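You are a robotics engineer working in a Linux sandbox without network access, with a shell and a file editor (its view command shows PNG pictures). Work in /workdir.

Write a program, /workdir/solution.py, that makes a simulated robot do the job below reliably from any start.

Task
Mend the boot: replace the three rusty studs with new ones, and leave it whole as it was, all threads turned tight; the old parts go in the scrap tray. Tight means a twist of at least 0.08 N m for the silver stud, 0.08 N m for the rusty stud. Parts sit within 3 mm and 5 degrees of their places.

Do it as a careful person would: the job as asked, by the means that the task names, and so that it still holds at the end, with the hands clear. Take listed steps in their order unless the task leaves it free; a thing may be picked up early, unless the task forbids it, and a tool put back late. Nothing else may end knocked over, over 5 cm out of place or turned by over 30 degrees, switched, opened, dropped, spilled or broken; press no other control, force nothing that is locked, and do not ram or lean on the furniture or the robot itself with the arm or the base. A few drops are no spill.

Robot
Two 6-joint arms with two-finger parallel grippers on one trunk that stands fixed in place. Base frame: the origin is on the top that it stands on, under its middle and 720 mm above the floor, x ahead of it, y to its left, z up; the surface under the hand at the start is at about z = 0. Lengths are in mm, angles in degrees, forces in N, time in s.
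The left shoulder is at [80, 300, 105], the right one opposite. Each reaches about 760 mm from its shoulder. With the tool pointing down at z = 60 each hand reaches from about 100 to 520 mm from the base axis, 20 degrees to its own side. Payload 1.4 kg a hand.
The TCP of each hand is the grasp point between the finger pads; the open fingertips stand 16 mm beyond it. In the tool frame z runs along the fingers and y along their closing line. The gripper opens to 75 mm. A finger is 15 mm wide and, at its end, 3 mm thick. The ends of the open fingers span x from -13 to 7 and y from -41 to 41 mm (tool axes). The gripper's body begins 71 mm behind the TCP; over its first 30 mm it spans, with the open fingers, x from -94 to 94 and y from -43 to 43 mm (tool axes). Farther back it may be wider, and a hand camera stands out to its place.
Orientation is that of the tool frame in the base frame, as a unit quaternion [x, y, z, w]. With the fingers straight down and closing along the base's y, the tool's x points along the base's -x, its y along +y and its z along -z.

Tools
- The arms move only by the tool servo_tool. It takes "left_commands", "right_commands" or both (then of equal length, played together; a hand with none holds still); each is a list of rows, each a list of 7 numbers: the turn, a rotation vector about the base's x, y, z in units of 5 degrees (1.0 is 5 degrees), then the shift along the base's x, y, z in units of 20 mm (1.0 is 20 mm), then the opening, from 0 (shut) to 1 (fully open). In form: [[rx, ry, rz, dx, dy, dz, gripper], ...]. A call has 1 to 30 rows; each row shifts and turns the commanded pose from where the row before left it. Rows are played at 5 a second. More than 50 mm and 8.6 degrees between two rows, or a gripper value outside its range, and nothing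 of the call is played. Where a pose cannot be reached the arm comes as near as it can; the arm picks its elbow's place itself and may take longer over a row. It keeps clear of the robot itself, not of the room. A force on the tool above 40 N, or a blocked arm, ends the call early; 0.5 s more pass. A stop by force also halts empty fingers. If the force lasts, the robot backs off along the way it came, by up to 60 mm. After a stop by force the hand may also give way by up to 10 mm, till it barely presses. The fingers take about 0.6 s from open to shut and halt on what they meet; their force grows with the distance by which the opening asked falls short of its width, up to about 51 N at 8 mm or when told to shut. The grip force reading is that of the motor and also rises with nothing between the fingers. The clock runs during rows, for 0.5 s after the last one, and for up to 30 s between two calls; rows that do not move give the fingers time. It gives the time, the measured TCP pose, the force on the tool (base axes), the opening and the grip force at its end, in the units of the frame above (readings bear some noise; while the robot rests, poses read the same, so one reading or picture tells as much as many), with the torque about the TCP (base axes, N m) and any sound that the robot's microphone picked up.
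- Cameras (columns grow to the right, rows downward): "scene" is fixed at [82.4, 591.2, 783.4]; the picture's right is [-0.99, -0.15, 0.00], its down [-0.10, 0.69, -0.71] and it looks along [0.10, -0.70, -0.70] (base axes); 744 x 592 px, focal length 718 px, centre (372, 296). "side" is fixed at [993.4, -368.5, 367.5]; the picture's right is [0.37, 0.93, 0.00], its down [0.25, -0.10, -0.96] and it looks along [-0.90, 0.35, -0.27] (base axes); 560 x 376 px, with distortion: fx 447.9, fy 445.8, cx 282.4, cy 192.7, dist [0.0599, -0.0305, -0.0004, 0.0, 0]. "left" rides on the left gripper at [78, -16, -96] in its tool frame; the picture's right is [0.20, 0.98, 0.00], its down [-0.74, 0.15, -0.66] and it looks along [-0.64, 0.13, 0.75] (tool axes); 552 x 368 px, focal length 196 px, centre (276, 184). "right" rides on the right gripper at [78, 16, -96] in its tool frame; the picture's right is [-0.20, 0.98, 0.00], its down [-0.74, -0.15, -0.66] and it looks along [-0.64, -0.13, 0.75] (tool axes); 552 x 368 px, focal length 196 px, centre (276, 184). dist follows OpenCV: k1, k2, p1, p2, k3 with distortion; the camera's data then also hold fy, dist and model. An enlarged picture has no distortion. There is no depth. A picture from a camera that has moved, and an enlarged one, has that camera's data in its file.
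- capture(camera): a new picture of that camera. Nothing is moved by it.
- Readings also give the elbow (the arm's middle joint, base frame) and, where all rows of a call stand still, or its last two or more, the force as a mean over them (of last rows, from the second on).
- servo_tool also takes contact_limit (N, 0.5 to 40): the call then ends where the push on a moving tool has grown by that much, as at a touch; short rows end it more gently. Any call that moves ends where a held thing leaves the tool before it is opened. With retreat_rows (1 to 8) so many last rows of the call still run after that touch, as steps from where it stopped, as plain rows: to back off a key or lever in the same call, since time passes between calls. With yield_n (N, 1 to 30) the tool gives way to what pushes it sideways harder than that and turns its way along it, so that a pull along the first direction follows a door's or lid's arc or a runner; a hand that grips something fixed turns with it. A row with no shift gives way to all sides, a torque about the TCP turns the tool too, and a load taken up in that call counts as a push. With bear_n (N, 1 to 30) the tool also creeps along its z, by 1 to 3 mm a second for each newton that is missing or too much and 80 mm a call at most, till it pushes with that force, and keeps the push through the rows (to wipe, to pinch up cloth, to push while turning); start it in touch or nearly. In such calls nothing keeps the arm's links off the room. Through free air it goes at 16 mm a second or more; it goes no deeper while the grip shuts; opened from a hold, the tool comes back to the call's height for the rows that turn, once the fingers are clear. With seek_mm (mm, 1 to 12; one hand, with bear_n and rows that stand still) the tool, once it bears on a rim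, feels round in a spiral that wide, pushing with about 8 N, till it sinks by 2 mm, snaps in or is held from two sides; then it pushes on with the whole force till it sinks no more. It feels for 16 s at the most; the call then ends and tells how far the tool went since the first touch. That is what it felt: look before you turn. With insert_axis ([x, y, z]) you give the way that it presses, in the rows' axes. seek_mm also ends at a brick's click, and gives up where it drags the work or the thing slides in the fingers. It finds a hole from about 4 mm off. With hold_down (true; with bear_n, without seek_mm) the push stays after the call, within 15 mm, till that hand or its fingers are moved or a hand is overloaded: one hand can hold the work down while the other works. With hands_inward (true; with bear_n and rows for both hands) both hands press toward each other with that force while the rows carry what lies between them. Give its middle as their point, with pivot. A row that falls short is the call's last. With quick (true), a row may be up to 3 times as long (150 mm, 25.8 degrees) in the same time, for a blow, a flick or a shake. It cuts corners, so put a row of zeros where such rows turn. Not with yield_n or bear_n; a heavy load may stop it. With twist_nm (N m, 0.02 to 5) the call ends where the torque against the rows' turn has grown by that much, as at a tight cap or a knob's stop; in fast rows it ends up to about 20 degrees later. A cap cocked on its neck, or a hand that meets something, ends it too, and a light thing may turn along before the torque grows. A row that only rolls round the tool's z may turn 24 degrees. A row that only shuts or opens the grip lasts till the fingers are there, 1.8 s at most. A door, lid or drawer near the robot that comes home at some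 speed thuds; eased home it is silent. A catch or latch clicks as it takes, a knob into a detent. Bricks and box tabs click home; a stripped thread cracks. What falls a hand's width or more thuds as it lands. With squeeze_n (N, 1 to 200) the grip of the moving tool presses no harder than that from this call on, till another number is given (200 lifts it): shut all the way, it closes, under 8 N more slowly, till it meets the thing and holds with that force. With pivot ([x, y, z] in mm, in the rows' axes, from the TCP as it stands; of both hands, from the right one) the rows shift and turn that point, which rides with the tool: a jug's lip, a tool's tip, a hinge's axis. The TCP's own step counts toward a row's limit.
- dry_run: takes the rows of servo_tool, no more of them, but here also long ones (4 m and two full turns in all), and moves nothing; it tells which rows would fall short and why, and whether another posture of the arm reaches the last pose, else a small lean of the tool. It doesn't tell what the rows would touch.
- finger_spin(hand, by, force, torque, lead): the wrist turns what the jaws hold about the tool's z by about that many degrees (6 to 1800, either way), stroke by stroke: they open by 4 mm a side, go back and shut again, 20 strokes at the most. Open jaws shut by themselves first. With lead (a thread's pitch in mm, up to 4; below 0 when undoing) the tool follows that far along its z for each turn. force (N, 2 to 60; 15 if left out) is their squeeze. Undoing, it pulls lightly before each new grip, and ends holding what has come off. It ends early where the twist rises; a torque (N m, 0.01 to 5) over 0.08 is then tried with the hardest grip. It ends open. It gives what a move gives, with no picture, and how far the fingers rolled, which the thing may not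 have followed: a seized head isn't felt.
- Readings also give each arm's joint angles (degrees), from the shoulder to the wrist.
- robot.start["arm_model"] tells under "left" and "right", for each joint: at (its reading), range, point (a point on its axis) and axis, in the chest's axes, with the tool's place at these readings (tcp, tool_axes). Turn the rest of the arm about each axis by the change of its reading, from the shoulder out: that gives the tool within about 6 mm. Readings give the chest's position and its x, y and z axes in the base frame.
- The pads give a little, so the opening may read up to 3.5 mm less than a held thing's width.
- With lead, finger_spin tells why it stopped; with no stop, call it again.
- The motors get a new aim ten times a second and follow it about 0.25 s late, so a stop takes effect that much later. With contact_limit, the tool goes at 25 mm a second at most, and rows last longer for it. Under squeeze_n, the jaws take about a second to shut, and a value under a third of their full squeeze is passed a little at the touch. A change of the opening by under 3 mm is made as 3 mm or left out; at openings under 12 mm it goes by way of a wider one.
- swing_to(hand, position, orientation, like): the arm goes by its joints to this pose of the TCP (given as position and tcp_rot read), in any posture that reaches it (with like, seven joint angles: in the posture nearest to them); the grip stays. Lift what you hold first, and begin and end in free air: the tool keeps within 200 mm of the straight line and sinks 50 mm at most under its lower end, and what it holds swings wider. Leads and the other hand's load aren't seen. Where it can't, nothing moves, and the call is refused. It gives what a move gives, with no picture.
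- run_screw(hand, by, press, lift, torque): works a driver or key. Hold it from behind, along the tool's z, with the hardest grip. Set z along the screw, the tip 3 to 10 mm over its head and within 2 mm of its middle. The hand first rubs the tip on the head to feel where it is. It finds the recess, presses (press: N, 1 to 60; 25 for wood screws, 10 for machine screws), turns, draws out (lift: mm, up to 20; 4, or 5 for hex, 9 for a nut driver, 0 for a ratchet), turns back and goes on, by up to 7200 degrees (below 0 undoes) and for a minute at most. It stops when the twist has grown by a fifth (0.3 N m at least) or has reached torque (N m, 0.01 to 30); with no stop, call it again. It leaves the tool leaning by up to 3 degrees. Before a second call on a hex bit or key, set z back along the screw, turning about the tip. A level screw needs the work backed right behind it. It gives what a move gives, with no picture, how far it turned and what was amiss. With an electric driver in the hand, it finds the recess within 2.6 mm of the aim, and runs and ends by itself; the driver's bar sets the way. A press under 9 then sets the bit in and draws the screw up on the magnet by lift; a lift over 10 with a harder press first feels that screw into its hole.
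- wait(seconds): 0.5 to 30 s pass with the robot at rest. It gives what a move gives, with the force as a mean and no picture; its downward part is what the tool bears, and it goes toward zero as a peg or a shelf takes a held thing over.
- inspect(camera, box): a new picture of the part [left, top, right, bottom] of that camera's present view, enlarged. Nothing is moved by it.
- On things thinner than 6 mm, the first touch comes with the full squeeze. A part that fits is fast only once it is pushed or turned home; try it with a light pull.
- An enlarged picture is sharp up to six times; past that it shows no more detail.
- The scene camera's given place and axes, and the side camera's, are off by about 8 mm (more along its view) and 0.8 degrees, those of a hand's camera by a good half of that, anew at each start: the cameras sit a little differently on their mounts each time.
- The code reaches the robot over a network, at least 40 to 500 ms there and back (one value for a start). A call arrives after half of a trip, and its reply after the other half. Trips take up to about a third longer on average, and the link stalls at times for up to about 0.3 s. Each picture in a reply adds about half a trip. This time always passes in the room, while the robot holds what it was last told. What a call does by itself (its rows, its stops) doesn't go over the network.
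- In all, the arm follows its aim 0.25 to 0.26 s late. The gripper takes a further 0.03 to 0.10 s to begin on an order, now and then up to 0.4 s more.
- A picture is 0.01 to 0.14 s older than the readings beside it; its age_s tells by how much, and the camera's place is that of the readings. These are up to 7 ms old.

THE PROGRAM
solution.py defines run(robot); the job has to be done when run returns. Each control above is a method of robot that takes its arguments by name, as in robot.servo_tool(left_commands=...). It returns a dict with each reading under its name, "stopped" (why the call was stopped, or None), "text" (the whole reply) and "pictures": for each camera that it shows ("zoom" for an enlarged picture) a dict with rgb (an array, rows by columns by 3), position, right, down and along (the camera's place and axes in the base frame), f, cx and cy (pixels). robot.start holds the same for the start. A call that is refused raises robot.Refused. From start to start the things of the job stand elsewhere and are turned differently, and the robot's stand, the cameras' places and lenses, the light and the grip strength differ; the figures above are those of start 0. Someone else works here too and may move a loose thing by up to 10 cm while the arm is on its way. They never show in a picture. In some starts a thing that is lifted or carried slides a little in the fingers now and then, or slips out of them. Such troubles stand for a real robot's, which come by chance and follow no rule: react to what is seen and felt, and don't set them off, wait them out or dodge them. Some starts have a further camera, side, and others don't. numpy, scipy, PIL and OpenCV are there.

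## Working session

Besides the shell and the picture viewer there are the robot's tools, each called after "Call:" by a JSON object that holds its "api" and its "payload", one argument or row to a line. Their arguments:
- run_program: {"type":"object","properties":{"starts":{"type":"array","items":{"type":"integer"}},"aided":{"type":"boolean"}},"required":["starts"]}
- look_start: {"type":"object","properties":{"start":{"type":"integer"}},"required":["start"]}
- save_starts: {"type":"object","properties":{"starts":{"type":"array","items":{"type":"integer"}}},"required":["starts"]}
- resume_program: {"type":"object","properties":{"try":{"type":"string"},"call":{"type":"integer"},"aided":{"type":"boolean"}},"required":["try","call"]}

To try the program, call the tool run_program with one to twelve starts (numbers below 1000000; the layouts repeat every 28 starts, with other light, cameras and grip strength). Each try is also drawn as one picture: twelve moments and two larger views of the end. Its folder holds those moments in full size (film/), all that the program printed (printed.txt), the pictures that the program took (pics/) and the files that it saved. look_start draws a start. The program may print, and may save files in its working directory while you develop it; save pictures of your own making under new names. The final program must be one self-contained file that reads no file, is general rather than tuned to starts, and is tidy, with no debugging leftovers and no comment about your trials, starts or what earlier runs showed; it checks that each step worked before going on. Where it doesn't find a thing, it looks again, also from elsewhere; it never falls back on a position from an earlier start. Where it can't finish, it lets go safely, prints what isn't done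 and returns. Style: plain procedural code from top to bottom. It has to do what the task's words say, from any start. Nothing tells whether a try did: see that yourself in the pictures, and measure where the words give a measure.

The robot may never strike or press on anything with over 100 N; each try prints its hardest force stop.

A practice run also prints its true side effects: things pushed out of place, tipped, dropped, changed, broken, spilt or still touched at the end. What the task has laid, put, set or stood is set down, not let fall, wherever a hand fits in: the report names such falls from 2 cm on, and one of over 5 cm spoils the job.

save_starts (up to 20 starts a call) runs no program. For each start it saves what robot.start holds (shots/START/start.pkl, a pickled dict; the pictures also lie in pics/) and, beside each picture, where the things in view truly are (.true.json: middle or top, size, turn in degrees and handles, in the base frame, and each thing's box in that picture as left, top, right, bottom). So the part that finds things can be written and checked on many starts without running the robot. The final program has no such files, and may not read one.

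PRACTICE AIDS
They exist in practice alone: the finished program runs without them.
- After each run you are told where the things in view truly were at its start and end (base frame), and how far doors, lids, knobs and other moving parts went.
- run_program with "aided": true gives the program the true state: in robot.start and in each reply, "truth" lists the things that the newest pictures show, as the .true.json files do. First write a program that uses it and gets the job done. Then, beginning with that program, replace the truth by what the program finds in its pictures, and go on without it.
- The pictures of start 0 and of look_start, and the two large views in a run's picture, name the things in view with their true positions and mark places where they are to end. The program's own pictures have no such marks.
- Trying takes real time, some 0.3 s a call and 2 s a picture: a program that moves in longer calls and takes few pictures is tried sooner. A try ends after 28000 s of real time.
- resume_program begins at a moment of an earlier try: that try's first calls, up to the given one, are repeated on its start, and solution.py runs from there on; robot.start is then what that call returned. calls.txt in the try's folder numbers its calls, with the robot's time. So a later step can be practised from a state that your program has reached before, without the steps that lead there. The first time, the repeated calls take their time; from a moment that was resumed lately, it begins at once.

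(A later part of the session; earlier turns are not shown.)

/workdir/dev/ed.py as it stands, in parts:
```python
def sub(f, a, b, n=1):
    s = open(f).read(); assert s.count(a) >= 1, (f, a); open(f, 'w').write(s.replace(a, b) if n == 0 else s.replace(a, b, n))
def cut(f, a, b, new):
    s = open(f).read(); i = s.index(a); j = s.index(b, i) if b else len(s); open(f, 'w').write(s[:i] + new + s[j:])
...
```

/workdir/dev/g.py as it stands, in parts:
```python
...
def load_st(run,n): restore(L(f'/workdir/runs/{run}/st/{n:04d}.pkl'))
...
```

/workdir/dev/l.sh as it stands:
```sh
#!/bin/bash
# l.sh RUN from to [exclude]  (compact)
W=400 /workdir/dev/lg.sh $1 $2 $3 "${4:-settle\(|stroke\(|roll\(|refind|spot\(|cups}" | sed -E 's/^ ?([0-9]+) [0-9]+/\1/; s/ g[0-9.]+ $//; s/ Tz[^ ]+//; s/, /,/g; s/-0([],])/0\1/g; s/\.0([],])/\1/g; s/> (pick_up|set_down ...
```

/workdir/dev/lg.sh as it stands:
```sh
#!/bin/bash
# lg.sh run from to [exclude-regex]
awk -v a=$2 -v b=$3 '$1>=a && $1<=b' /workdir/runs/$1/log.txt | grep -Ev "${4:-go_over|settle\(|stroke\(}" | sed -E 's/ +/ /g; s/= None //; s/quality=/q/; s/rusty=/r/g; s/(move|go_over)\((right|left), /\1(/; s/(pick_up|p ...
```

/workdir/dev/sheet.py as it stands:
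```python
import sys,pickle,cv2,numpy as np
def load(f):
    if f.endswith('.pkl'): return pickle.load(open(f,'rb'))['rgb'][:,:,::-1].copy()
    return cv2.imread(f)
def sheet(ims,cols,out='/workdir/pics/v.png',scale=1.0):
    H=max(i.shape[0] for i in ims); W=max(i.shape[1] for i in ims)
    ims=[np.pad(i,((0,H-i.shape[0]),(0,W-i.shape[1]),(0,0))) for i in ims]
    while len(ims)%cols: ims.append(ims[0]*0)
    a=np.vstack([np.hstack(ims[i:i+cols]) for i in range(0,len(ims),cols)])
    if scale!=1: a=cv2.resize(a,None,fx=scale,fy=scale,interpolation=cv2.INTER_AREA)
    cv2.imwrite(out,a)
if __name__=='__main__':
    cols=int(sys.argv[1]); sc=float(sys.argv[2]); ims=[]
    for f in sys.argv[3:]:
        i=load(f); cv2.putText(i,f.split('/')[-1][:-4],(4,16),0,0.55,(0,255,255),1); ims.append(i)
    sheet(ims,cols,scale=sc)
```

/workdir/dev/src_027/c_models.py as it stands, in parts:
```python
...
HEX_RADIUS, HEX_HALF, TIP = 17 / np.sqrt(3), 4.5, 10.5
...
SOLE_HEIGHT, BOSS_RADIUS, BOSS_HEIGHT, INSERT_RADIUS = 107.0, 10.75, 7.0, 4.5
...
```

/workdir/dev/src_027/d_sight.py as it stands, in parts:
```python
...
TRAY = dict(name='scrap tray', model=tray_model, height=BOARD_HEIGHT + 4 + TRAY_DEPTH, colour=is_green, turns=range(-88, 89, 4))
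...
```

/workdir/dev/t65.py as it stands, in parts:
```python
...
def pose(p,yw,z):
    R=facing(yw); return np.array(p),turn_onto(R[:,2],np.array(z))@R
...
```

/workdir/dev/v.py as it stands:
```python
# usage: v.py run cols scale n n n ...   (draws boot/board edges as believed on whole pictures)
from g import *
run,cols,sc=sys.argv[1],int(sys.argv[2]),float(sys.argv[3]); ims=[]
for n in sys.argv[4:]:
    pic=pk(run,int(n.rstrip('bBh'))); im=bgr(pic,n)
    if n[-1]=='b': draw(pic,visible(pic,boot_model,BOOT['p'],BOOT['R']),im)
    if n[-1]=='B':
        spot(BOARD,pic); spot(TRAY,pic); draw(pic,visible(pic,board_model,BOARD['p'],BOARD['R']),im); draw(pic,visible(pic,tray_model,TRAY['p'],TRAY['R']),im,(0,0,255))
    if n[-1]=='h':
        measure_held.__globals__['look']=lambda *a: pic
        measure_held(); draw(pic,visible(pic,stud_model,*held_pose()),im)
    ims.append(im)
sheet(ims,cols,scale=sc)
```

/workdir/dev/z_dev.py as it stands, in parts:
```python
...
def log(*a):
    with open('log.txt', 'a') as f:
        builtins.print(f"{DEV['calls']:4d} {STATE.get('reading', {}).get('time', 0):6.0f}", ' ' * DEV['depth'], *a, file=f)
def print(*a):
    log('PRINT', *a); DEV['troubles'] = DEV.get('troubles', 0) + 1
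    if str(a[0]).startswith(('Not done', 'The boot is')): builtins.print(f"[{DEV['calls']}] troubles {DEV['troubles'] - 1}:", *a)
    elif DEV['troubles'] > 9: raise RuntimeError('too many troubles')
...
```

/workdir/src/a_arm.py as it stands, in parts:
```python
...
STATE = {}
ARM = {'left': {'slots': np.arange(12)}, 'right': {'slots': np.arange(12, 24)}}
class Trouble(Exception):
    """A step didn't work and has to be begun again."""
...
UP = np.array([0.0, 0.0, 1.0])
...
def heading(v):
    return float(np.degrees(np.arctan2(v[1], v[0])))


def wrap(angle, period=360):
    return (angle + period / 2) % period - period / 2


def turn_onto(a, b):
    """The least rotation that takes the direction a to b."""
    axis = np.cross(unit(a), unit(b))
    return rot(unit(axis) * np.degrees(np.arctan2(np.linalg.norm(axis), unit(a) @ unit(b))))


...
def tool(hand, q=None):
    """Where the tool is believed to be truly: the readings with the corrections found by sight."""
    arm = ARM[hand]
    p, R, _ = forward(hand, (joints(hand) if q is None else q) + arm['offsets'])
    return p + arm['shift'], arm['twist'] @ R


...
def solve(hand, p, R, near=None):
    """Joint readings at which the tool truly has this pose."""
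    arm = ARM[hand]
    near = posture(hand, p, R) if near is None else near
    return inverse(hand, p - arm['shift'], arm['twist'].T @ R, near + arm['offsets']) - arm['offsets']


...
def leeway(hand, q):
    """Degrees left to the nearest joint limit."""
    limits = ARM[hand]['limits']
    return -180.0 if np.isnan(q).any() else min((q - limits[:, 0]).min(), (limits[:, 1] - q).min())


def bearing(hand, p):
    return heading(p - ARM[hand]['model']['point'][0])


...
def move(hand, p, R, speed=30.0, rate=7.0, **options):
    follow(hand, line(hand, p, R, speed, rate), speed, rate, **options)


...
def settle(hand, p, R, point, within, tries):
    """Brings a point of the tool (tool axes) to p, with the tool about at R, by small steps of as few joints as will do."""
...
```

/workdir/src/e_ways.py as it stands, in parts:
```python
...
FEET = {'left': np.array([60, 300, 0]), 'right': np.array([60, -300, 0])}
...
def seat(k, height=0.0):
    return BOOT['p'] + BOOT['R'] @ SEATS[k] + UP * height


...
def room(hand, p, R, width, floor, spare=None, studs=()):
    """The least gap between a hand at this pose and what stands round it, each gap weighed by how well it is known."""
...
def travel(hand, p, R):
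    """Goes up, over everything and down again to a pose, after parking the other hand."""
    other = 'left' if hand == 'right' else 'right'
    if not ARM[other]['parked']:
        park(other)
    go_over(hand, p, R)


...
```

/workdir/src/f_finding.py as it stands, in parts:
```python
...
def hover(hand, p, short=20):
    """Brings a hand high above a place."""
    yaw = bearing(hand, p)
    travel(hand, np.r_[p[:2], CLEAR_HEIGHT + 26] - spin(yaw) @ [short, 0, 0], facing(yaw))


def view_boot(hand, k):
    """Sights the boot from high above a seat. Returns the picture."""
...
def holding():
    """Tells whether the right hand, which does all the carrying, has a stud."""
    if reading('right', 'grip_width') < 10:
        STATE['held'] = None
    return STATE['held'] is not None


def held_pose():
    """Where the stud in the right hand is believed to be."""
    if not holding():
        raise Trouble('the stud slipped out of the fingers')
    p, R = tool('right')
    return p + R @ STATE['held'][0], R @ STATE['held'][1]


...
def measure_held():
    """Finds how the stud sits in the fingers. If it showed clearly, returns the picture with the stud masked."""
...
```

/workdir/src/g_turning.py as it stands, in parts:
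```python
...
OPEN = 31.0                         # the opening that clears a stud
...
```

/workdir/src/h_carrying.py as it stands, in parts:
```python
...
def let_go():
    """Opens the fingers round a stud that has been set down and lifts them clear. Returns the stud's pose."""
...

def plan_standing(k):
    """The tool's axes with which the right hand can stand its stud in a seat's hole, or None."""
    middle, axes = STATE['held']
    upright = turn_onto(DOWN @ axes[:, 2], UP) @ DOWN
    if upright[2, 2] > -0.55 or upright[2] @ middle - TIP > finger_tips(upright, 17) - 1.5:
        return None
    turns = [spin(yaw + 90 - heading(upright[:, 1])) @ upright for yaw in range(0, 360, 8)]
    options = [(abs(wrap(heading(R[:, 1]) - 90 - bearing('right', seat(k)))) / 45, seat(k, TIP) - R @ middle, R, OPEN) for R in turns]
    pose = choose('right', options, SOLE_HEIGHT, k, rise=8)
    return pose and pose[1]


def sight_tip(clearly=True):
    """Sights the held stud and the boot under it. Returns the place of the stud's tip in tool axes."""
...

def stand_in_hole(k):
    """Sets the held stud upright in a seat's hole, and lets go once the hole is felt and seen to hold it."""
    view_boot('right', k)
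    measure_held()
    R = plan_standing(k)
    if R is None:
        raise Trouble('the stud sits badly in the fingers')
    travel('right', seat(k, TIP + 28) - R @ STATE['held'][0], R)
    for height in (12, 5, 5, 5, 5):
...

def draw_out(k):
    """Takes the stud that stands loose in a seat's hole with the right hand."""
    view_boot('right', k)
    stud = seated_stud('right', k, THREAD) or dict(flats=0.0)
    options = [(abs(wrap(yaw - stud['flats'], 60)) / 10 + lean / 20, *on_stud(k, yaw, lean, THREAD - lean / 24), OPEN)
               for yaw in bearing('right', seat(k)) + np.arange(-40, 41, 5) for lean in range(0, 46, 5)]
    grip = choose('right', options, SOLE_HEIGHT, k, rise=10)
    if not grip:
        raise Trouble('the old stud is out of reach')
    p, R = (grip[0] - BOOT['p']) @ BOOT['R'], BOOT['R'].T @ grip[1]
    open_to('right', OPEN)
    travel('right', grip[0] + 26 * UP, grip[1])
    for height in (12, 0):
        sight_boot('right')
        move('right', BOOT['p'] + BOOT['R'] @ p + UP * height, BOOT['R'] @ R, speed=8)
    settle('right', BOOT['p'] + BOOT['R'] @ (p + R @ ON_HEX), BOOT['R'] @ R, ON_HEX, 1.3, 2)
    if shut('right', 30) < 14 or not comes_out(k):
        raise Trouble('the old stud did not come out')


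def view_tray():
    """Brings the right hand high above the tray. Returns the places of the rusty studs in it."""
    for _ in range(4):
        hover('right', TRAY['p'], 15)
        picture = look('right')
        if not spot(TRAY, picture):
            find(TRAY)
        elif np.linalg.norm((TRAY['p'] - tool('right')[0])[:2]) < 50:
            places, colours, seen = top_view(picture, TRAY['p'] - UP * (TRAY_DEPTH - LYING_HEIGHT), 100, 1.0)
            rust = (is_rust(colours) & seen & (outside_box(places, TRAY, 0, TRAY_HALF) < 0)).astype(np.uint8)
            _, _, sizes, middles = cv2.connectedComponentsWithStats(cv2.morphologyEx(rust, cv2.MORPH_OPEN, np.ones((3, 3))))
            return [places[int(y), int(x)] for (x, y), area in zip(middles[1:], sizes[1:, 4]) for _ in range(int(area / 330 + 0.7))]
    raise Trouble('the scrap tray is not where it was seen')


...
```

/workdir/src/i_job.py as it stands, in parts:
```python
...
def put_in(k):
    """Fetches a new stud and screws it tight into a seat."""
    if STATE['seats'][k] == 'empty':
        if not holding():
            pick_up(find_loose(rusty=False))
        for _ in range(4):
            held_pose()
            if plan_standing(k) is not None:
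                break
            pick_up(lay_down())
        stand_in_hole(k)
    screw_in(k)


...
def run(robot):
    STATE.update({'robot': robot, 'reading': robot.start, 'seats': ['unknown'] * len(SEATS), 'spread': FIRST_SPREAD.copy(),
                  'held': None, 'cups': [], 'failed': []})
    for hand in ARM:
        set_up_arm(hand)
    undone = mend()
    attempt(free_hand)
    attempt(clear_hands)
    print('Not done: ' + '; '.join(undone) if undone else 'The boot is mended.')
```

```bash
cd /workdir; W=200 dev/l.sh 028_start117 745 830 "spot\(|cups" | cut -c1-200 | head -90; echo; W=200 dev/l.sh 028_start95 740 776 "spot\(|cups" | head -12; grep -n "view_tray" runs/028_start95/log.txt | cut -c1-200
```

```text
745 lying_stud = {p=[352.3,-575.6,9.6] R=<y-42 z[0.53,-0.48,-0.7]> q0.16 high=-2.83 rFalse} TRUE none cpu2
746 lying_stud = {p=[399.6,-628.6,2.3] R=<y40 z[0.72,0.64,-0.27]> q0.25 high=-7.15 rFalse} TRUE none cpu2
747 lying_stud = {p=[333.6,-543.4,9.2] R=<y44 z[0.75,0.66,0.07]> q0.08 high=0.34 rFalse} TRUE none 
748 go_over([180.2,-179.8,181],<y45 z[0,0,-1]>) -> r [183.3,-178.3,182.5] <y44 z[0.02,0.03,-1]> F[0.6,1.1,1] w31.3
749 refind q0.76 d [-0.5,-0.2,3] [-0.1,1.1,0.1]
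750 lying_stud = {p=[5.9,75.4,6.9] R=<y3 z[0.94,0.01,-0.34]> q0.07 high=-2.66 rFalse} TRUE none 
751 lying_stud = {p=[337.9,-346.9,18.2] R=<y-53 z[0.59,-0.8,0.01]> q0.52 high=1.68 rFalse} TRUE silver [346,-349,17] yaw37.0 tilt90 z[8,25] 
752 go_over([318.2,-343.6,181],<y-10 z[0,0,-1]>) -> r [319.9,-340.5,180.7] <y-9 z[0.04,0,-1]> F[-3,0.8,-1.4] w31.3
754 lying_stud = {p=[339.6,-347.8,14.1] R=<y-53 z[0.6,-0.8,0.01]> q0.57 high=-2.42 rFalse} TRUE silver [346,-349,17] yaw37.0 tilt90 z[8,25] 
754 < find_loose = {p=[339.6,-347.8,14.1] R=<y-53 z[0.6,-0.8,0.01]> q0.57 high=-2.42 rFalse drift=[0,0,-2.4]} 
754 > pick_up
754 plan_grip = ([339,-346.3,26],<y-248 z[0.08,-0.19,-0.98]>,33) 
756 go_over([339,-346.3,66],<y-248 z[0.08,-0.19,-0.98]>) -> r [338.8,-347,65.4] <y-249 z[0.07,-0.19,-0.98]> F[0,0,1.5] w31.3
757 lying_stud = {p=[336.1,-350.9,14.5] R=<y-53 z[0.59,-0.8,-0.04]> q0.55 high=-2.14 rFalse} TRUE silver [346,-349,17] yaw37.0 tilt90 z[8,25] 
757 plan_grip = ([335.6,-349.4,26.3],<y-248 z[0.08,-0.19,-0.98]>,33) 
758 move([335.6,-349.4,46.3],<y-248 z[0.08,-0.19,-0.98]>) -> r [335.1,-350.2,46.7] <y-249 z[0.07,-0.2,-0.98]> F[1.8,2,1.2] w31.3
759 lying_stud = {p=[334.9,-352.2,12.7] R=<y-53 z[0.59,-0.8,0.02]> q0.59 high=-3.91 rFalse} TRUE silver [346,-349,17] yaw37.0 tilt90 z[8,25] 
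759 plan_grip = ([334.3,-350.8,24.5],<y-248 z[0.08,-0.19,-0.98]>,33) 
761 move([334.3,-350.8,38.5],<y-248 z[0.08,-0.19,-0.98]>) -> r [334.5,-350.5,38] <y-249 z[0.08,-0.19,-0.98]> F[0.1,-0.1,1.3] w31.3
761 settle(right,[335.3,-353.3,25.8],<y-248 z[0.08,-0.19,-0.98]>,[0,0,13],1.30,3) -> r [334.5,-350.5,38] <y-249 z[0.08,-0.19,-0.98]> F[0.1,-0.1,1.3] w31.3
762 move([334.3,-350.8,24.5],<y-248 z[0.08,-0.19,-0.98]>) -> r [334.6,-350.4,24.5] <y-248 z[0.07,-0.19,-0.98]> F[0.4,0.3,0.5] w31.3
763 shut(right,25) = 19.80 -> r [333.7,-350.7,23.8] <y-248 z[0.07,-0.19,-0.98]> F[0.6,0.4,4] w19.8
764 move([333.7,-350.7,47.8],<y-248 z[0.08,-0.19,-0.98]>) -> r [333,-351,47.5] <y-248 z[0.07,-0.19,-0.98]> F[0.9,0.5,-1.5] w19.8
765 measure_held() = pic ([-1.2,0.1,11.4],<y-194 z[0.94,-0.24,0.23]>) world ([333.3,-352.2,36.1],<y-54 z[0.58,-0.81,-0.03]>)TRUE silver [345,-349,40] yaw36.0 tilt90 z[31,48] 
765 plan_standing(4) 
765 > lay_down()
767 reset right [0.5,-0.5,0.5,0.5,-0.2,1.2] -> [0,0.1,-0.1,0.1,-0.1,0] moved [0,-0.2,0] 
767 go_over([197.9,-324.3,181],<y-10 z[0,0,-1]>) -> r [199.1,-326.2,181.3] <y-10 z[0.13,-0.01,-0.99]> F[-0.4,-0.3,-0.7] w18.4
769 measure_held() = pic ([-0.7,0.1,11.9],<y-177 z[0.98,0.03,0.22]>) world ([201.4,-326.4,169.6],<y-194 z[-0.92,0.19,-0.34]>)TRUE silver [206,-327,169] yaw-102.0 tilt106 z[156,181] 
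769 plan_laying(list26,([240.2,-621.6,13],[97.7,-540.6,13],[94.7,-513.6,13],[406.7,-59.1,13],[240.2,-549.6,13],[273.2,-444.6,13],[352.7,-150.6,13],[462.2,-189.6,13])) = ([250.2,-367.3,20.4],<y30 z[-0.
770 go_over([250.2,-367.3,55.4],<y30 z[-0.24,-0.13,-0.96]>) -> r [250,-367,55.2] <y30 z[-0.23,-0.13,-0.96]> F[0,-0.5,1.8] w18.4
770 > set_down
771 move([250.2,-367.3,28.4],<y30 z[-0.24,-0.13,-0.96]>) -> r [249.6,-367.5,28.1] <y30 z[-0.24,-0.12,-0.96]> F[-0.8,0.2,1.2] w18.4
772 move([250.2,-367.3,23.4],<y30 z[-0.24,-0.13,-0.96]>) -> r [250.4,-366.3,22.9] <y29 z[-0.24,-0.12,-0.96]> F[1,-0.3,1.2] w18.4
773 move([250.2,-367.3,19.9],<y30 z[-0.24,-0.13,-0.96]>) -> r [250.8,-367.8,21.4] <y29 z[-0.24,-0.13,-0.96]> F[2.5,1.7,1.6] w18.4
774 move([250.2,-367.3,16.4],<y30 z[-0.24,-0.13,-0.96]>) -> r [250.8,-367.3,20.6] <y29 z[-0.24,-0.13,-0.96]> F[0.5,1,6] w18.4
775 move([250.8,-367.3,19.6],<y30 z[-0.24,-0.13,-0.96]>) -> r [250.6,-367.2,21.3] <y29 z[-0.24,-0.13,-0.96]> F[1.5,0.1,2.9] w18.4
777 move([250.5,-367.5,46.4],<y29 z[-0.24,-0.12,-0.96]>) -> r [250.4,-367.5,45.8] <y29 z[-0.24,-0.12,-0.96]> F[1.1,0.8,-1.7] w29.2
777 < set_down = ([248.3,-368.2,9.7],<y-152 z[-0.88,-0.47,0.05]>) 
778 lying_stud = {p=[249.3,-369.4,8.8] R=<y-151 z[-0.88,-0.48,-0.01]> q0.63 high=0.25 rFalse} TRUE silver [262,-369,9] yaw-60.0 tilt90 z[0,17] 
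778 < lay_down = {p=[249.3,-369.4,8.8] R=<y-151 z[-0.88,-0.48,-0.01]> rFalse laid=True q0.63 high=0.25 drift=[0,0,0.3]} 
778 > pick_up
778 plan_grip = ([241.8,-373.5,18],<y-151 z[0.54,0.3,-0.79]>,31.00) 
780 go_over([241.8,-373.5,58],<y-151 z[0.54,0.3,-0.79]>) -> r [240.4,-376,58.6] <y-151 z[0.54,0.29,-0.79]> F[-0.3,-0.8,2.1] w29.2
781 lying_stud = {p=[233,-388.8,9.1] R=<y-151 z[-0.88,-0.48,-0.01]> q0.01 high=0.55 rFalse} TRUE none 
781 PRINT put_in: a stud is not where it was seen
781 > put_in(4)
781 > find_loose()
782 go_over([200,-300,181],<y0 z[0,0,-1]>) -> r [200.7,-298.8,179.2] <y-1 z[0.12,0.01,-0.99]> F[-0.1,-1.2,-0.7] w29.2
784 lying_stud = {p=[193.4,-363.1,7.5] R=<y-207 z[-0.89,0.45,-0.02]> q0.57 high=-1.06 rFalse} TRUE silver [196,-365,9] yaw-117.0 tilt90 z[0,17] 
785 go_over([175.3,-354.6,181],<y-25 z[0,0,-1]>) -> r [174.8,-354.1,181.4] <y-25 z[0.14,-0.07,-0.99]> F[-0.2,0.3,-0.3] w29.2
787 lying_stud = {p=[194.5,-363.6,8.7] R=<y-207 z[-0.89,0.46,-0.02]> q0.60 high=0.16 rFalse} TRUE silver [196,-365,9] yaw-117.0 tilt90 z[0,17] 
787 < find_loose = {p=[194.5,-363.6,8.7] R=<y-207 z[-0.89,0.46,-0.02]> q0.60 high=0.16 rFalse drift=[0,0,0.2]} 
787 > pick_up
787 plan_grip = ([193,-362.8,19.7],<y63 z[0,0,-1]>,39) 
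789 go_over([193,-362.8,59.7],<y63 z[0,0,-1]>) -> r [192.3,-363.5,58.9] <y62 z[0,-0.01,-1]> F[0.3,0.1,1.6] w39.2
790 lying_stud = {p=[186.8,-365.6,8] R=<y-206 z[-0.9,0.44,0.02]> q0.51 high=-0.62 rFalse} TRUE silver [196,-365,9] yaw-117.0 tilt90 z[0,17] 
790 plan_grip = ([185.3,-364.8,18.9],<y64 z[0,0,-1]>,39) 
791 move([185.3,-364.8,38.9],<y64 z[0,0,-1]>) -> r [184.9,-364.5,39.2] <y64 z[0.01,0,-1]> F[2.8,1.1,1.4] w39.2
792 lying_stud = {p=[186.1,-365.7,9] R=<y-207 z[-0.89,0.45,0.01]> q0.55 high=0.46 rFalse} TRUE silver [196,-365,9] yaw-117.0 tilt90 z[0,17] 
792 plan_grip = ([184.5,-364.9,20],<y63 z[0,0,-1]>,39) 
794 move([184.5,-364.9,34],<y63 z[0,0,-1]>) -> r [183.8,-365.2,33.3] <y63 z[-0.01,0,-1]> F[-0.7,0.8,0.3] w39.2
794 settle(right,[184.5,-364.9,21],<y63 z[0,0,-1]>,[0,0,13],1.30,3) -> r [183.8,-365.2,33.3] <y63 z[-0.01,0,-1]> F[-0.7,0.8,0.3] w39.2
795 move([184.5,-364.9,20],<y63 z[0,0,-1]>) -> r [184.8,-365.5,20] <y63 z[0,0,-1]> F[-0.2,1.2,0.8] w39.2
796 shut(right,25) = 23.80 -> r [183.3,-364.8,18.6] <y63 z[-0.01,0,-1]> F[0,0.8,3.2] w23.8
797 move([183.3,-364.8,42.6],<y63 z[0,0,-1]>) -> r [183.2,-365.1,42.5] <y63 z[0.01,0,-1]> F[0.4,-0.1,-1.3] w23.8
798 measure_held() = pic ([0.1,-1.6,10.6],<y-90 z[-0.01,1,0.01]>) world ([184.7,-365.8,31.9],<y-207 z[-0.89,0.46,-0.01]>)TRUE silver [195,-365,32] yaw-117.0 tilt91 z[23,41] 
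798 plan_standing(4) 
798 > lay_down()
799 go_over([197.9,-324.3,181],<y-10 z[0,0,-1]>) -> r [198.5,-325.8,179.8] <y-9 z[0.11,-0.02,-0.99]> F[-1.9,0.3,-1.2] w23.8
801 measure_held() = pic ([0.1,-1.5,10.6],<y-90 z[-0.01,1,0]>) world ([199.3,-327.5,169.2],<y80 z[0.17,0.99,0]>)TRUE silver [204,-327,170] yaw171.0 tilt91 z[160,180] 
801 plan_laying(list26,([97.9,-540.9,13],[238.9,-618.9,13],[94.9,-512.4,13],[405.4,-57.9,13],[238.9,-546.9,13],[351.4,-152.4,13])) = ([332,-312.6,37.4],<y15 z[-0.01,0.05,-1]>) cpu3
802 go_over([332,-312.6,72.4],<y15 z[-0.01,0.05,-1]>) -> r [331.7,-315.2,72.7] <y15 z[-0.01,0.05,-1]> F[-0.5,0.3,0.9] w23.8
802 > set_down
803 move([332,-312.6,45.4],<y15 z[-0.01,0.05,-1]>) -> r [331.5,-313.6,45.5] <y15 z[-0.01,0.05,-1]> F[-0.3,-0.1,1.3] w23.8
804 move([332,-312.6,40.4],<y15 z[-0.01,0.05,-1]>) -> r [331.9,-312.5,41.3] <y15 z[-0.01,0.05,-1]> F[0.3,-0.4,1] w23.8
805 move([332,-312.6,36.9],<y15 z[-0.01,0.05,-1]>) -> r [332.2,-312.6,37.1] <y15 z[-0.02,0.05,-1]> F[0.4,-0.2,0.3] w23.8
806 move([332,-312.6,33.4],<y15 z[-0.01,0.05,-1]>) -> r [332.7,-312.7,34.5] <y15 z[-0.01,0.06,-1]> F[0,0,2] w23.8
807 move([332,-312.6,29.9],<y15 z[-0.01,0.05,-1]>) -> r [332.7,-312.1,31.9] <y15 z[-0.01,0.05,-1]> F[-1.8,-0.5,2.4] w23.8
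808 move([332,-312.6,26.4],<y15 z[-0.01,0.05,-1]>) -> r [332.8,-312.7,31.6] <y15 z[-0.01,0.05,-1]> F[-0.3,-0.6,6.2] w23.8
809 move([332.8,-312.7,30.6],<y15 z[-0.01,0.05,-1]>) -> r [332.1,-311.9,32.1] <y15 z[-0.01,0.05,-1]> F[-2,-0.5,0.9] w23.8
811 move([332.3,-311.9,56.9],<y15 z[-0.02,0.05,-1]>) -> r [331.9,-311.6,55.8] <y15 z[-0.02,0.05,-1]> F[-1.7,-0.1,-1.9] w34.6
811 < set_down = ([332.3,-312.8,21.4],<y-255 z[-0.26,0.96,0.05]>) 
812 lying_stud = {p=[355.4,-304.3,13.6] R=<y-217 z[-0.79,0.61,0.01]> q0.60 high=-3.00 rFalse} TRUE silver [366,-303,17] yaw53.0 tilt90 z[4,29] 
812 < lay_down = {p=[355.4,-304.3,13.6] R=<y-217 z[-0.79,0.61,0.01]> rFalse laid=True q0.60 high=-3.00 drift=[0,0,-3]} 
812 > pick_up
812 PRINT put_in: there is no room to grip a stud
812 > put_in(4)
812 > find_loose()
813 go_over([200,-300,181],<y0 z[0,0,-1]>) -> r [199.6,-298,182.7] <y-0 z[0.13,0,-0.99]> F[0.8,-0.1,1.4] w34.6

740 go_over([248.4,431.9,181],<y35 z[0,0,-1]>) -> l [248.9,433.6,182.6] <y35 z[0.02,0.01,-1]> F[2,0.7,0.9] w30.6
741 go_over([429.4,-172.5,181],<y19 z[0,0,-1]>) -> r [427.2,-176.3,181.5] <y19 z[0.24,0.08,-0.97]> F[-5.1,-2.1,-3.7] w29.4
742 < view_tray = ([432.3,-176.3,21],[432.3,-176.3,21]) 
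742 > find_loose()
743 go_over([200,-300,181],<y0 z[0,0,-1]>) -> r [207,-299.2,182.3] <y-0 z[0.27,0.01,-0.96]> F[0.8,0.3,1] w29.4
745 go_over([180.2,-420.2,181],<y-45 z[0,0,-1]>) -> r [180.6,-418.5,180] <y-46 z[0.12,-0.11,-0.99]> F[-0.7,1.7,-3.3] w29.4
748 reset right [0.7,0.4,-0.5,0.2,0.2,1.2] -> [0.2,0,0,0,0,0] moved [0.3,-0.4,-0.1] 
748 go_over([180.2,-179.8,181],<y45 z[0,0,-1]>) -> r [181.9,-183.2,180.6] <y46 z[0.11,0.11,-0.99]> F[0.2,-0.3,0.6] w29.4
749 refind q0.76 d [-0.1,-1.4,1.7] [0.2,1.2,-0.3]
750 go_over([322.8,-177.4,181],<y25 z[0,0,-1]>) -> r [319.2,-179.7,180.6] <y25 z[0.13,0.05,-0.99]> F[-2.1,-1.1,-0.9] w29.4
752 go_over([332.5,-399.2,181],<y-20 z[0,0,-1]>) -> r [333.2,-398.1,180.5] <y-21 z[0.15,-0.05,-0.99]> F[0.5,0.1,-0.9] w29.4
754 go_over([226.3,-537.6,181],<y-55 z[0,0,-1]>) -> r [225.6,-535.2,180.5] <y-55 z[0.09,-0.11,-0.99]> F[0.1,1.9,-1.2] w29.4
126: 108    216    > view_tray()
129: 110    220    < view_tray = ()  
143: 122    235   > view_tray()
146: 124    237   < view_tray = ([423.2,-173.6,21.0])  
235: 201    399    > view_tray()
238: 203    403    < view_tray = ([416.5,-170.6,21.0])  
252: 215    418   > view_tray()
255: 217    420   < view_tray = ([426.8,-171.7,21.0], [426.8,-171.7,21.0])  
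344: 297    586    > view_tray()
347: 299    589    < view_tray = ([426.1,-171.5,21.0], [426.1,-171.5,21.0])  
361: 311    604   > view_tray()
364: 313    607   < view_tray = ([365.7,-183.9,21.0], [425.7,-170.9,21.0], [425.7,-170.9,21.0])  
868: 739   1377   > view_tray()
872: 742   1386   < view_tray = ([432.3,-176.3,21.0], [432.3,-176.3,21.0])  
929: 772   1453   > view_tray()
932: 774   1458   < view_tray = ([372.8,-194.8,21.0], [433.8,-181.8,21.0], [433.8,-181.8,21.0])  
```

```bash
cd /workdir/dev; python v.py 028_start95 2 0.9 742B 774B; cat ed.py; sed -n 1,284p ../src/a_arm.py | grep -n "def \|^[A-Z]" 
```

```text
def sub(f, a, b, n=1):
    s = open(f).read(); assert s.count(a) >= 1, (f, a); open(f, 'w').write(s.replace(a, b) if n == 0 else s.replace(a, b, n))
def cut(f, a, b, new):
    s = open(f).read(); i = s.index(a); j = s.index(b, i) if b else len(s); open(f, 'w').write(s[:i] + new + s[j:])
A, B, C, D, E, F, G, H, I = ['/workdir/src/' + n + '.py' for n in 'a_arm b_edges c_models d_sight e_ways f_finding g_turning h_carrying i_job'.split()]
8:STATE = {}
9:ARM = {'left': {'slots': np.arange(12)}, 'right': {'slots': np.arange(12, 24)}}
18:UP = np.array([0.0, 0.0, 1.0])
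19:DOWN = np.diag([-1.0, 1.0, -1.0])
22:def unit(v):
27:def rot(degrees):
32:def rotvec(R):
36:def spin(yaw):
40:def facing(yaw, lean=0.0):
45:def heading(v):
49:def wrap(angle, period=360):
53:def turn_onto(a, b):
61:JOINTS = [0, 1, 3, 4, 5, 6]
62:WRIST = np.array([-45, 0, -167])                        # in tool axes
63:PLAY = np.array([0.28, 0.65, 0.6, 0.58, 0.47, 0.4])     # degrees by which friction makes each joint trail its aim
66:def call(name, **arguments):
76:def reading(hand, name):
80:def read_pose(hand):
84:def set_up_arm(hand):
93:def forward(hand, q):
105:def inverse(hand, p, R, q):
118:def joints(hand):
124:def tool(hand, q=None):
131:def posture(hand, p, R):
139:def solve(hand, p, R, near=None):
146:def reaching(hand, p, R, near=None):
148:    def misfit(q):
162:def leeway(hand, q):
168:def bearing(hand, p):
172:def lag(hand):
178:def reset_aim(hand):
184:def send(hand, aims, rest=0, **options):
207:def follow(hand, path, speed=30.0, rate=7.5, free=True, share=0.9, **options):
231:def line(hand, p, R, speed=30.0, rate=7.0, start=None):
244:def move(hand, p, R, speed=30.0, rate=7.0, **options):
248:def between(hand, start, goal):
256:def settle(hand, p, R, point, within, tries):
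275:def open_to(hand, width):
280:def shut(hand, squeeze):
```

View /workdir/pics/v.png

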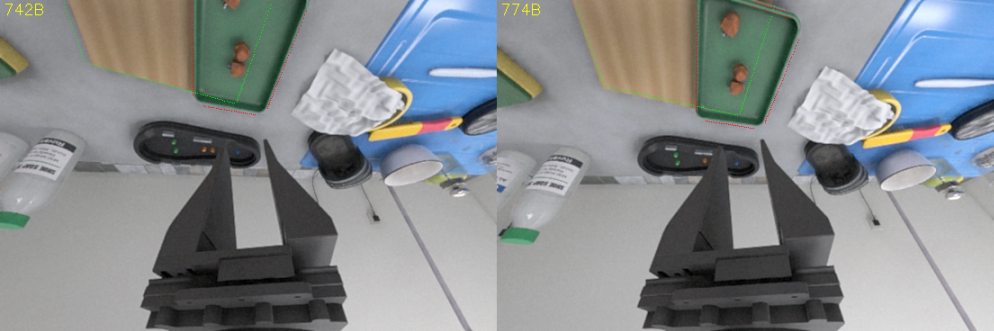

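```bash
cd /workdir; cp -r src dev/src_028; cat > dev/p5.py <<'EOF'
from ed import *
sub(H, '''def plan_standing(k):''', '''def blocked_view(k, p, R):
    """How far other studs stand in the right camera's way to a seat, with the tool at this pose."""
    ray = np.linspace(p + R @ ARM['right']['camera']['eye'], seat(k, 6), 30)
    gaps = [np.maximum(np.linalg.norm((ray - seat(j))[:, :2], axis=1) - 10, ray[:, 2] - seat(j, 19)[2]).min()
            for j, state in enumerate(STATE['seats']) if j != k and state != 'empty']
    return np.clip(9 - min(gaps), 0, 15)


def plan_standing(k):''')
sub(H, '''    options = [(abs(wrap(heading(R[:, 1]) - 90 - bearing('right', seat(k)))) / 45, seat(k, TIP) - R @ middle, R, OPEN) for R in turns]
''', '''    poses = [(seat(k, TIP) - R @ middle, R) for R in turns]
    options = [(abs(wrap(heading(R[:, 1]) - 90 - bearing('right', p))) / 45 + blocked_view(k, p, R) / 3, p, R, OPEN) for p, R in poses]
''')
cut(H, '''def stand_in_hole(k):''', '''def draw_out(k):''', '''def try_hole(k, R):
    """Lowers the held stud into a seat's hole. Tells whether the hole is felt and seen to hold it; if not, lifts it again."""
    tip, along, ends = sight_tip(), np.cross(R[:, 1], UP), []
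    settle('right', seat(k, 2.5), R, tip, 1.0, 3)
    for shift in (0, 4, -5, 5):
        move('right', seat(k, -2.5) + shift * along - R @ tip, R, speed=2.5, free=False)
        ends.append(tool('right')[0])
    move('right', (ends[-1] + ends[-2]) / 2 - 1.5 * UP, R, free=False)
    tip = sight_tip(clearly=False)
    p, R_now = tool('right')
    error = p + R_now @ tip - seat(k)
    if np.linalg.norm(ends[-1] - ends[-2]) < 4 and abs(error @ R[:, 1]) < 1.2 and abs(error @ along) < 3 and error[2] < 1.5:
        return True
    move('right', p + 9 * UP, R, speed=8, free=False)
    if error[2] < 1.5 and tool('right')[0][2] < p[2] + 2:       # the thread has caught it
        move('right', p, R, free=False)
        return True
    return False


def stand_in_hole(k):
    """Sets the held stud upright in a seat's hole and lets go."""
    view_boot('right', k)
    measure_held()
    R = plan_standing(k)
    if R is None:
        raise Trouble('the stud sits badly in the fingers')
    travel('right', seat(k, TIP + 28) - R @ STATE['held'][0], R)
    STATE['offered to'] = k
    for height in (12, 5, 5, 5, 5):
        tip = sight_tip()
        R = turn_onto(held_pose()[1][:, 2], UP) @ tool('right')[1]
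        if R[2, 2] > -0.52:
            raise Trouble('the stud has turned in the fingers')
        move('right', seat(k, height) - R @ tip, R, speed=8)
        if height == 5 and try_hole(k, R):
            STATE['seats'][k] = 'loose'
            let_go()
            return
    raise Trouble('the stud did not find its hole')


''')
sub(H, '''    STATE['held'] = None
    p, R = tool('right')
    move('right', p + 26 * UP''', '''    STATE['held'] = STATE['offered to'] = None
    p, R = tool('right')
    move('right', p + 26 * UP''')
sub(I, '''    """Fetches a new stud and screws it tight into a seat."""
''', '''    """Fetches a new stud and screws it tight into a seat."""
    if STATE['offered to'] == k and not holding():      # a stud that left the fingers over the seat may stand in it
        STATE['seats'][k], STATE['offered to'] = 'loose', None
''')
sub(I, """'held': None, 'cups'""", """'held': None, 'offered to': None, 'cups'""")
sub(H, '''        hover('right', TRAY['p'], 15)
''', '''        short = 15 + 0.3 * max(0.0, np.linalg.norm(TRAY['p'] - FEET['right']) - 300)      # far out, the hand leans and looks ahead
        hover('right', TRAY['p'], short)
''')
sub(H, '''tool('right')[0])[:2]) < 50:
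            places''', '''tool('right')[0])[:2]) < short + 35:
            places''')
EOF
cd dev; cat > t80.py <<'EOF'
# standing plans before/after: gap & blocked view
from g import *
import re,glob,sys
for d in sorted(glob.glob('../runs/028_start*')):
    run=d.split('/')[-1]; L=open(d+'/log.txt').read().split('\n')
    for i,l in enumerate(L):
        m=re.match(r'\s*(\d+)\s+\d+\s+> stand_in_hole\((\d)\)',l)
        if m:
            n,k=int(m[1]),int(m[2])
            try: load_st(run,n)
            except Exception as e: print(run,n,'nost'); continue
            if not STATE['held']: continue
            STATE['failed']=[]
            out=[]
            bv=plan_standing.__globals__['blocked_view']
            for f in (lambda *a:0, bv):
                plan_standing.__globals__['blocked_view']=f
                R=plan_standing(k)
                if R is None: out.append('none'); continue
                p=seat(k,TIP)-R@STATE['held'][0]
                out.append('yaw%4d z%.2f blk%4.1f room%4.1f lee%4.1f'%(wrap(heading(R[:,1])-90-bearing('right',p)),R[2,2],bv(k,p,R),min(10,room('right',p,R,OPEN,SOLE_HEIGHT,k)),leeway('right',solve('right',p,R))))
            print(run[4:],n,k,' | '.join(out))
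EOF
python p5.py; grep -n "def load_st" -A14 g.py; python t80.py
```

```text
34:def load_st(run,n): restore(L(f'/workdir/runs/{run}/st/{n:04d}.pkl'))
35-def pk(run,n):
36-    d=L(f'/workdir/runs/{run}/pk/{n:04d}.pkl'); restore(d['state'])
37-    d['rgb']=cv2.imdecode(d['rgb'],-1); d['hidden']=cv2.imdecode(d['hidden'],-1); return d
38-def pks(run): return sorted(int(f[-8:-4]) for f in glob.glob(f'/workdir/runs/{run}/pk/*.pkl'))
39-def bgr(pic,text=''):
40-    im=(255 * (pic['rgb'][:, :, ::-1] / 255.) ** 0.75).astype(np.uint8); cv2.putText(im,str(text),(4,16),0,0.55,(0,255,255),1); return im
41-S19 = (2, 8, 9, 10, 12, 15, 16, 21, 23, 26)
start100 417 0 yaw -70 z-0.62 blk 0.0 room10.0 lee14.5 | yaw -70 z-0.62 blk 0.0 room10.0 lee14.5
start100 573 3 yaw   2 z-0.65 blk 0.0 room10.0 lee42.7 | yaw   2 z-0.65 blk 0.0 room10.0 lee42.7
start100 760 4 yaw  32 z-0.63 blk 0.0 room10.0 lee38.3 | yaw  32 z-0.63 blk 0.0 room10.0 lee38.3
start101 494 0 yaw   5 z-0.66 blk 0.0 room 8.4 lee48.5 | yaw   5 z-0.66 blk 0.0 room 8.4 lee48.5
start101 788 3 yaw  30 z-0.65 blk13.4 room10.0 lee39.9 | yaw  55 z-0.65 blk 1.0 room10.0 lee27.0
start101 923 4 yaw  51 z-0.67 blk 0.0 room10.0 lee14.3 | yaw  51 z-0.67 blk 0.0 room10.0 lee14.3
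start104 378 0 yaw -25 z-0.59 blk 0.0 room10.0 lee63.9 | yaw -25 z-0.59 blk 0.0 room10.0 lee63.9
start104 534 3 yaw   3 z-0.67 blk 0.0 room10.0 lee47.2 | yaw   3 z-0.67 blk 0.0 room10.0 lee47.2
start104 695 4 yaw  -2 z-0.59 blk 0.0 room10.0 lee31.1 | yaw  -2 z-0.59 blk 0.0 room10.0 lee31.1
start107 334 0 yaw  -3 z-0.63 blk 0.0 room 8.5 lee53.5 | yaw  -3 z-0.63 blk 0.0 room 8.5 lee53.5
start107 488 3 yaw -17 z-0.62 blk 0.0 room10.0 lee42.9 | yaw -17 z-0.62 blk 0.0 room10.0 lee42.9
start107 650 4 yaw -32 z-0.62 blk 0.0 room10.0 lee38.8 | yaw -32 z-0.62 blk 0.0 room10.0 lee38.8
start109 335 0 yaw -18 z-0.62 blk 0.0 room10.0 lee44.6 | yaw -18 z-0.62 blk 0.0 room10.0 lee44.6
start109 489 3 yaw  39 z-0.59 blk13.7 room10.0 lee38.9 | yaw -34 z-0.59 blk 0.0 room 8.8 lee36.6
start109 513 3 yaw  39 z-0.57 blk13.4 room10.0 lee35.8 | yaw -34 z-0.57 blk 0.0 room 8.1 lee34.5
start109 557 3 yaw -34 z-0.69 blk 0.0 room10.0 lee41.5 | yaw -34 z-0.69 blk 0.0 room10.0 lee41.5
start109 606 3 yaw  40 z-0.64 blk11.3 room10.0 lee39.0 | yaw  56 z-0.64 blk 0.0 room10.0 lee24.4
start109 631 3 yaw  39 z-0.59 blk11.7 room10.0 lee36.9 | yaw -32 z-0.59 blk 0.0 room 9.7 lee36.4
start109 657 3 yaw  40 z-0.59 blk10.8 room10.0 lee37.1 | yaw -33 z-0.59 blk 0.0 room 8.4 lee35.8
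start109 681 3 yaw  41 z-0.56 blk10.6 room 8.5 lee34.6 | yaw -34 z-0.56 blk 0.0 room 5.2 lee34.9
start109 708 3 yaw  40 z-0.62 blk10.2 room10.0 lee38.2 | yaw  48 z-0.62 blk 2.5 room10.0 lee30.9
start109 844 4 none | none
start117 403 0 yaw -70 z-0.56 blk 0.0 room10.0 lee19.7 | yaw -70 z-0.56 blk 0.0 room10.0 lee19.7
start117 432 0 yaw -62 z-0.58 blk 0.0 room10.0 lee32.4 | yaw -62 z-0.58 blk 0.0 room10.0 lee32.4
start117 615 3 yaw   9 z-0.61 blk 0.0 room10.0 lee44.4 | yaw   9 z-0.61 blk 0.0 room10.0 lee44.4
start117 858 4 yaw  -1 z-0.57 blk 0.0 room10.0 lee30.3 | yaw  -1 z-0.57 blk 0.0 room10.0 lee30.3
start78 397 0 yaw -15 z-0.67 blk 0.0 room10.0 lee65.4 | yaw -15 z-0.67 blk 0.0 room10.0 lee65.4
start78 566 3 yaw  -1 z-0.65 blk 0.0 room10.0 lee46.7 | yaw  -1 z-0.65 blk 0.0 room10.0 lee46.7
start78 776 4 yaw   2 z-0.59 blk 0.0 room10.0 lee31.5 | yaw   2 z-0.59 blk 0.0 room10.0 lee31.5
start80 343 0 yaw -21 z-0.62 blk 0.0 room 5.9 lee50.4 | yaw -21 z-0.62 blk 0.0 room 5.9 lee50.4
start80 498 3 yaw -23 z-0.70 blk 0.0 room10.0 lee42.0 | yaw -23 z-0.70 blk 0.0 room10.0 lee42.0
start80 642 4 yaw  42 z-0.61 blk 0.0 room 7.4 lee24.5 | yaw  42 z-0.61 blk 0.0 room 7.4 lee24.5
start82 377 0 yaw -11 z-0.65 blk 0.0 room10.0 lee46.6 | yaw -11 z-0.65 blk 0.0 room10.0 lee46.6
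start82 539 3 yaw  17 z-0.61 blk 0.0 room 9.9 lee34.3 | yaw  17 z-0.61 blk 0.0 room 9.9 lee34.3
start82 695 4 yaw  49 z-0.70 blk 0.0 room10.0 lee17.9 | yaw  49 z-0.70 blk 0.0 room10.0 lee17.9
start83 344 0 yaw   3 z-0.66 blk 0.0 room 7.9 lee57.7 | yaw   3 z-0.66 blk 0.0 room 7.9 lee57.7
start83 504 3 yaw   0 z-0.66 blk 0.0 room10.0 lee41.1 | yaw   0 z-0.66 blk 0.0 room10.0 lee41.1
start83 678 4 yaw  36 z-0.63 blk 0.0 room10.0 lee38.1 | yaw  36 z-0.63 blk 0.0 room10.0 lee38.1
start87 351 0 yaw -12 z-0.61 blk 0.0 room10.0 lee65.7 | yaw -12 z-0.61 blk 0.0 room10.0 lee65.7
start87 509 3 yaw   1 z-0.63 blk 0.0 room10.0 lee47.6 | yaw   1 z-0.63 blk 0.0 room10.0 lee47.6
start87 675 4 yaw  -2 z-0.62 blk 0.0 room10.0 lee34.7 | yaw  -2 z-0.62 blk 0.0 room10.0 lee34.7
start95 332 0 yaw   8 z-0.67 blk 0.0 room10.0 lee59.8 | yaw   8 z-0.67 blk 0.0 room10.0 lee59.8
start95 486 3 yaw   4 z-0.59 blk 0.0 room10.0 lee49.9 | yaw   4 z-0.59 blk 0.0 room10.0 lee49.9
start95 628 4 yaw   0 z-0.59 blk 0.0 room10.0 lee36.5 | yaw   0 z-0.59 blk 0.0 room10.0 lee36.5
```

```bash
cd /workdir; grep -n "truth\|troubles\|> *9" dev/z_dev.py | cut -c1-200; cat dev/b.sh; sed -n 184,284p src/a_arm.py
```

```text
6:DEV = dict(calls=0, depth=0, truth={}, t0=time.time())
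11:    log('PRINT', *a); DEV['troubles'] = DEV.get('troubles', 0) + 1
12:    if str(a[0]).startswith(('Not done', 'The boot is')): builtins.print(f"[{DEV['calls']}] troubles {DEV['troubles'] - 1}:", *a)
13:    elif DEV['troubles'] > 9: raise RuntimeError('too many troubles')
46:    T = [t for t in DEV['truth'].get('now', []) if t['name'].endswith(' stud')]
57:    if r.get('truth'): DEV['truth']['now'] = r['truth']
68:    pickle.dump(dict(d, hand=hand, state=snapshot(), truth=DEV['truth'].get('now')), open(f"pk/{DEV['calls']:04d}.pkl", 'wb'))
#!/bin/bash
cd /workdir; cat src/[a-y]_*.py dev/z_dev.py "$@" > solution.py; python3 -m py_compile solution.py
def send(hand, aims, rest=0, **options):
    """Plays the poses in aims as rows. Tells whether the twist that was watched for ended them."""
    arm = ARM[hand]
    aims = list(aims) + [aims[-1]] * rest
    for first in range(0, len(aims), 30):
        rows = []
        for p, R in aims[first:first + 30]:
            row = np.r_[rotvec(R @ arm['aim'][1].T) / 5, (p - arm['aim'][0]) / 20, arm['opening']]
            rows.append(np.round(row, 5).tolist())
            arm['aim'] = p, R
        reply = call('servo_tool', **{f'{hand}_commands': rows}, **options)
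        if reply['stopped'] or 'now the measured' in reply['text']:
            arm['aim'] = read_pose(hand)
        elif 'out of reach' in reply['text']:
            reset_aim(hand)
            raise Trouble(f'the {hand} hand could not go where it was sent')
        if reply['stopped']:
            if 'twist_nm' in options and 'torque grew' in reply['stopped']:
                return True
            raise Trouble(reply['stopped'])
    return False


def follow(hand, path, speed=30.0, rate=7.5, free=True, share=0.9, **options):
    """Takes the joints along a path, each led by its play so that friction doesn't bend the way."""
    arm, start = ARM[hand], joints(hand)
    limits = arm['limits']
    aims, before, lead = [arm['aim']], start, np.zeros(6)
    if rate > 8:
        options['quick'] = True
    for q in path:
        lead = np.where(np.abs(q - before) > 0.04, share * PLAY * np.sign(q - before), 0.7 * lead)
        p, R, _ = forward(hand, np.clip(q + lead + arm['sag'], *limits.T))
        p0, R0 = aims[-1]
        turn = rotvec(R @ R0.T)
        parts = int(max(np.linalg.norm(p - p0) / (speed + 12), np.linalg.norm(turn) / (rate + 3 if rate > 8 else 8.5))) + 1
        aims += [(p0 + (p - p0) * i / parts, rot(turn * i / parts) @ R0) for i in range(1, parts + 1)]
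        before = q
    stopped = send(hand, aims[1:], **options)
    if free and not stopped:
        behind = lag(hand)
        moved = (np.abs(joints(hand) - start) > 0.25) & (np.abs(lead) == share * PLAY)
        sag = np.where(moved, 0.6 * arm['sag'] + 0.4 * (behind - lead / share), arm['sag'])
        arm['sag'] = np.clip(np.clip(sag, behind - PLAY, behind + PLAY), -1.2, 1.2)
    return stopped


def line(hand, p, R, speed=30.0, rate=7.0, start=None):
    """Joint path for a straight way to a pose."""
    q = joints(hand) if start is None else start
    p0, R0 = tool(hand, q)
    turn = rotvec(R @ R0.T)
    count = int(max(np.linalg.norm(p - p0) / speed, np.linalg.norm(turn) / rate)) + 1
    path = []
    for i in range(1, count + 1):
        q = reaching(hand, p0 + (p - p0) * i / count, rot(turn * i / count) @ R0, q)
        path.append(q)
    return path


def move(hand, p, R, speed=30.0, rate=7.0, **options):
    follow(hand, line(hand, p, R, speed, rate), speed, rate, **options)


def between(hand, start, goal):
    """Joint path on which all joints move together."""
    poses = [forward(hand, start + (goal - start) * t) for t in np.linspace(0, 1, 21)]
    pace = max(max(np.linalg.norm(b[0] - a[0]) / 30, np.linalg.norm(rotvec(b[1] @ a[1].T)) / 12)
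               for a, b in zip(poses, poses[1:]))
    return list(np.linspace(start, goal, int(20 * pace) + 2)[1:])


def settle(hand, p, R, point, within, tries):
    """Brings a point of the tool (tool axes) to p, with the tool about at R, by small steps of as few joints as will do."""
    for _ in range(tries):
        q = joints(hand)
        p_now, R_now = tool(hand, q)
        error = np.r_[p - p_now - R_now @ point, rotvec(R @ R_now.T)]
        if np.linalg.norm(error[:3]) < within and np.linalg.norm(error[3:]) < 2.5:
            return
        J = forward(hand, q)[2]
        J[:3] += np.radians(np.cross(J[3:].T, R_now @ point)).T
        weight = np.array([1, 1, 1, 0.25, 0.25, 0.25])
        used = np.ones(6, bool)
        for _ in range(3):
            A = J * used * weight[:, None]
            step = np.linalg.solve(A.T @ A + 0.01 * np.eye(6), A.T @ (error * weight))
            used &= np.abs(step) > 0.07
        follow(hand, [q + 0.8 * step * used], share=0.7)


def open_to(hand, width):
    ARM[hand]['opening'] = min(1.0, width / 75)
    send(hand, [ARM[hand]['aim']], rest=1)


def shut(hand, squeeze):
    """Shuts the fingers and returns the width that they reach."""
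    ARM[hand]['opening'] = 0.0
    send(hand, [ARM[hand]['aim']], rest=2, squeeze_n=squeeze)
    return reading(hand, 'grip_width')
```

```bash
cd /workdir; sed -i "s/tool('right')\[0\]\[2\] < p\[2\] + 2:       # the thread/tool('right')[0][2] < p[2] + 3:       # the thread/" src/h_carrying.py; grep -n "thread has caught" src/h_carrying.py; sed -i "s/DEV\['troubles'\] > 9/DEV['troubles'] > 30/" dev/z_dev.py; sed -n 40,58p dev/z_dev.py | cut -c1-220; dev/b.sh; python -m pyflakes solution.py 2>/dev/null | head
```

```text
218:    if error[2] < 1.5 and tool('right')[0][2] < p[2] + 3:       # the thread has caught it
    if isinstance(x, (float, np.floating)): return f'{x:.2f}'
    return getattr(x, '__name__', str(x))
def show(h, tag=''):
    r = STATE['reading']; p, R = tool(h)
    return f"{tag} {h[0]} {brief(p)} {brief(R)} F{r[h + '_force']} Tz{r[h + '_wrist_torque'][2]} w{r[h + '_grip_width']} g{r[h + '_finger_force']} {r.get('stopped') or ''}"
def true_stud(p):
    T = [t for t in DEV['truth'].get('now', []) if t['name'].endswith(' stud')]
    if not T: return ''
    t = min(T, key=lambda t: np.linalg.norm(np.array(t['centre']) - p))
    if np.linalg.norm(np.array(t['centre']) - p) > 30: return 'TRUE none'
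    return f"TRUE {t['name'][:-5]} {t['centre']} yaw{t['yaw']} tilt{t['tilt']} z{t['foot_top_z']}"
_call = call
def call(name, **k):
    try: r = _call(name, **k)
    except Trouble:
        log('REFUSED', name); raise
    DEV['calls'] += 1
    if r.get('truth'): DEV['truth']['now'] = r['truth']
    if r.get('stopped'): log('STOP', r['stopped'][:150])
```

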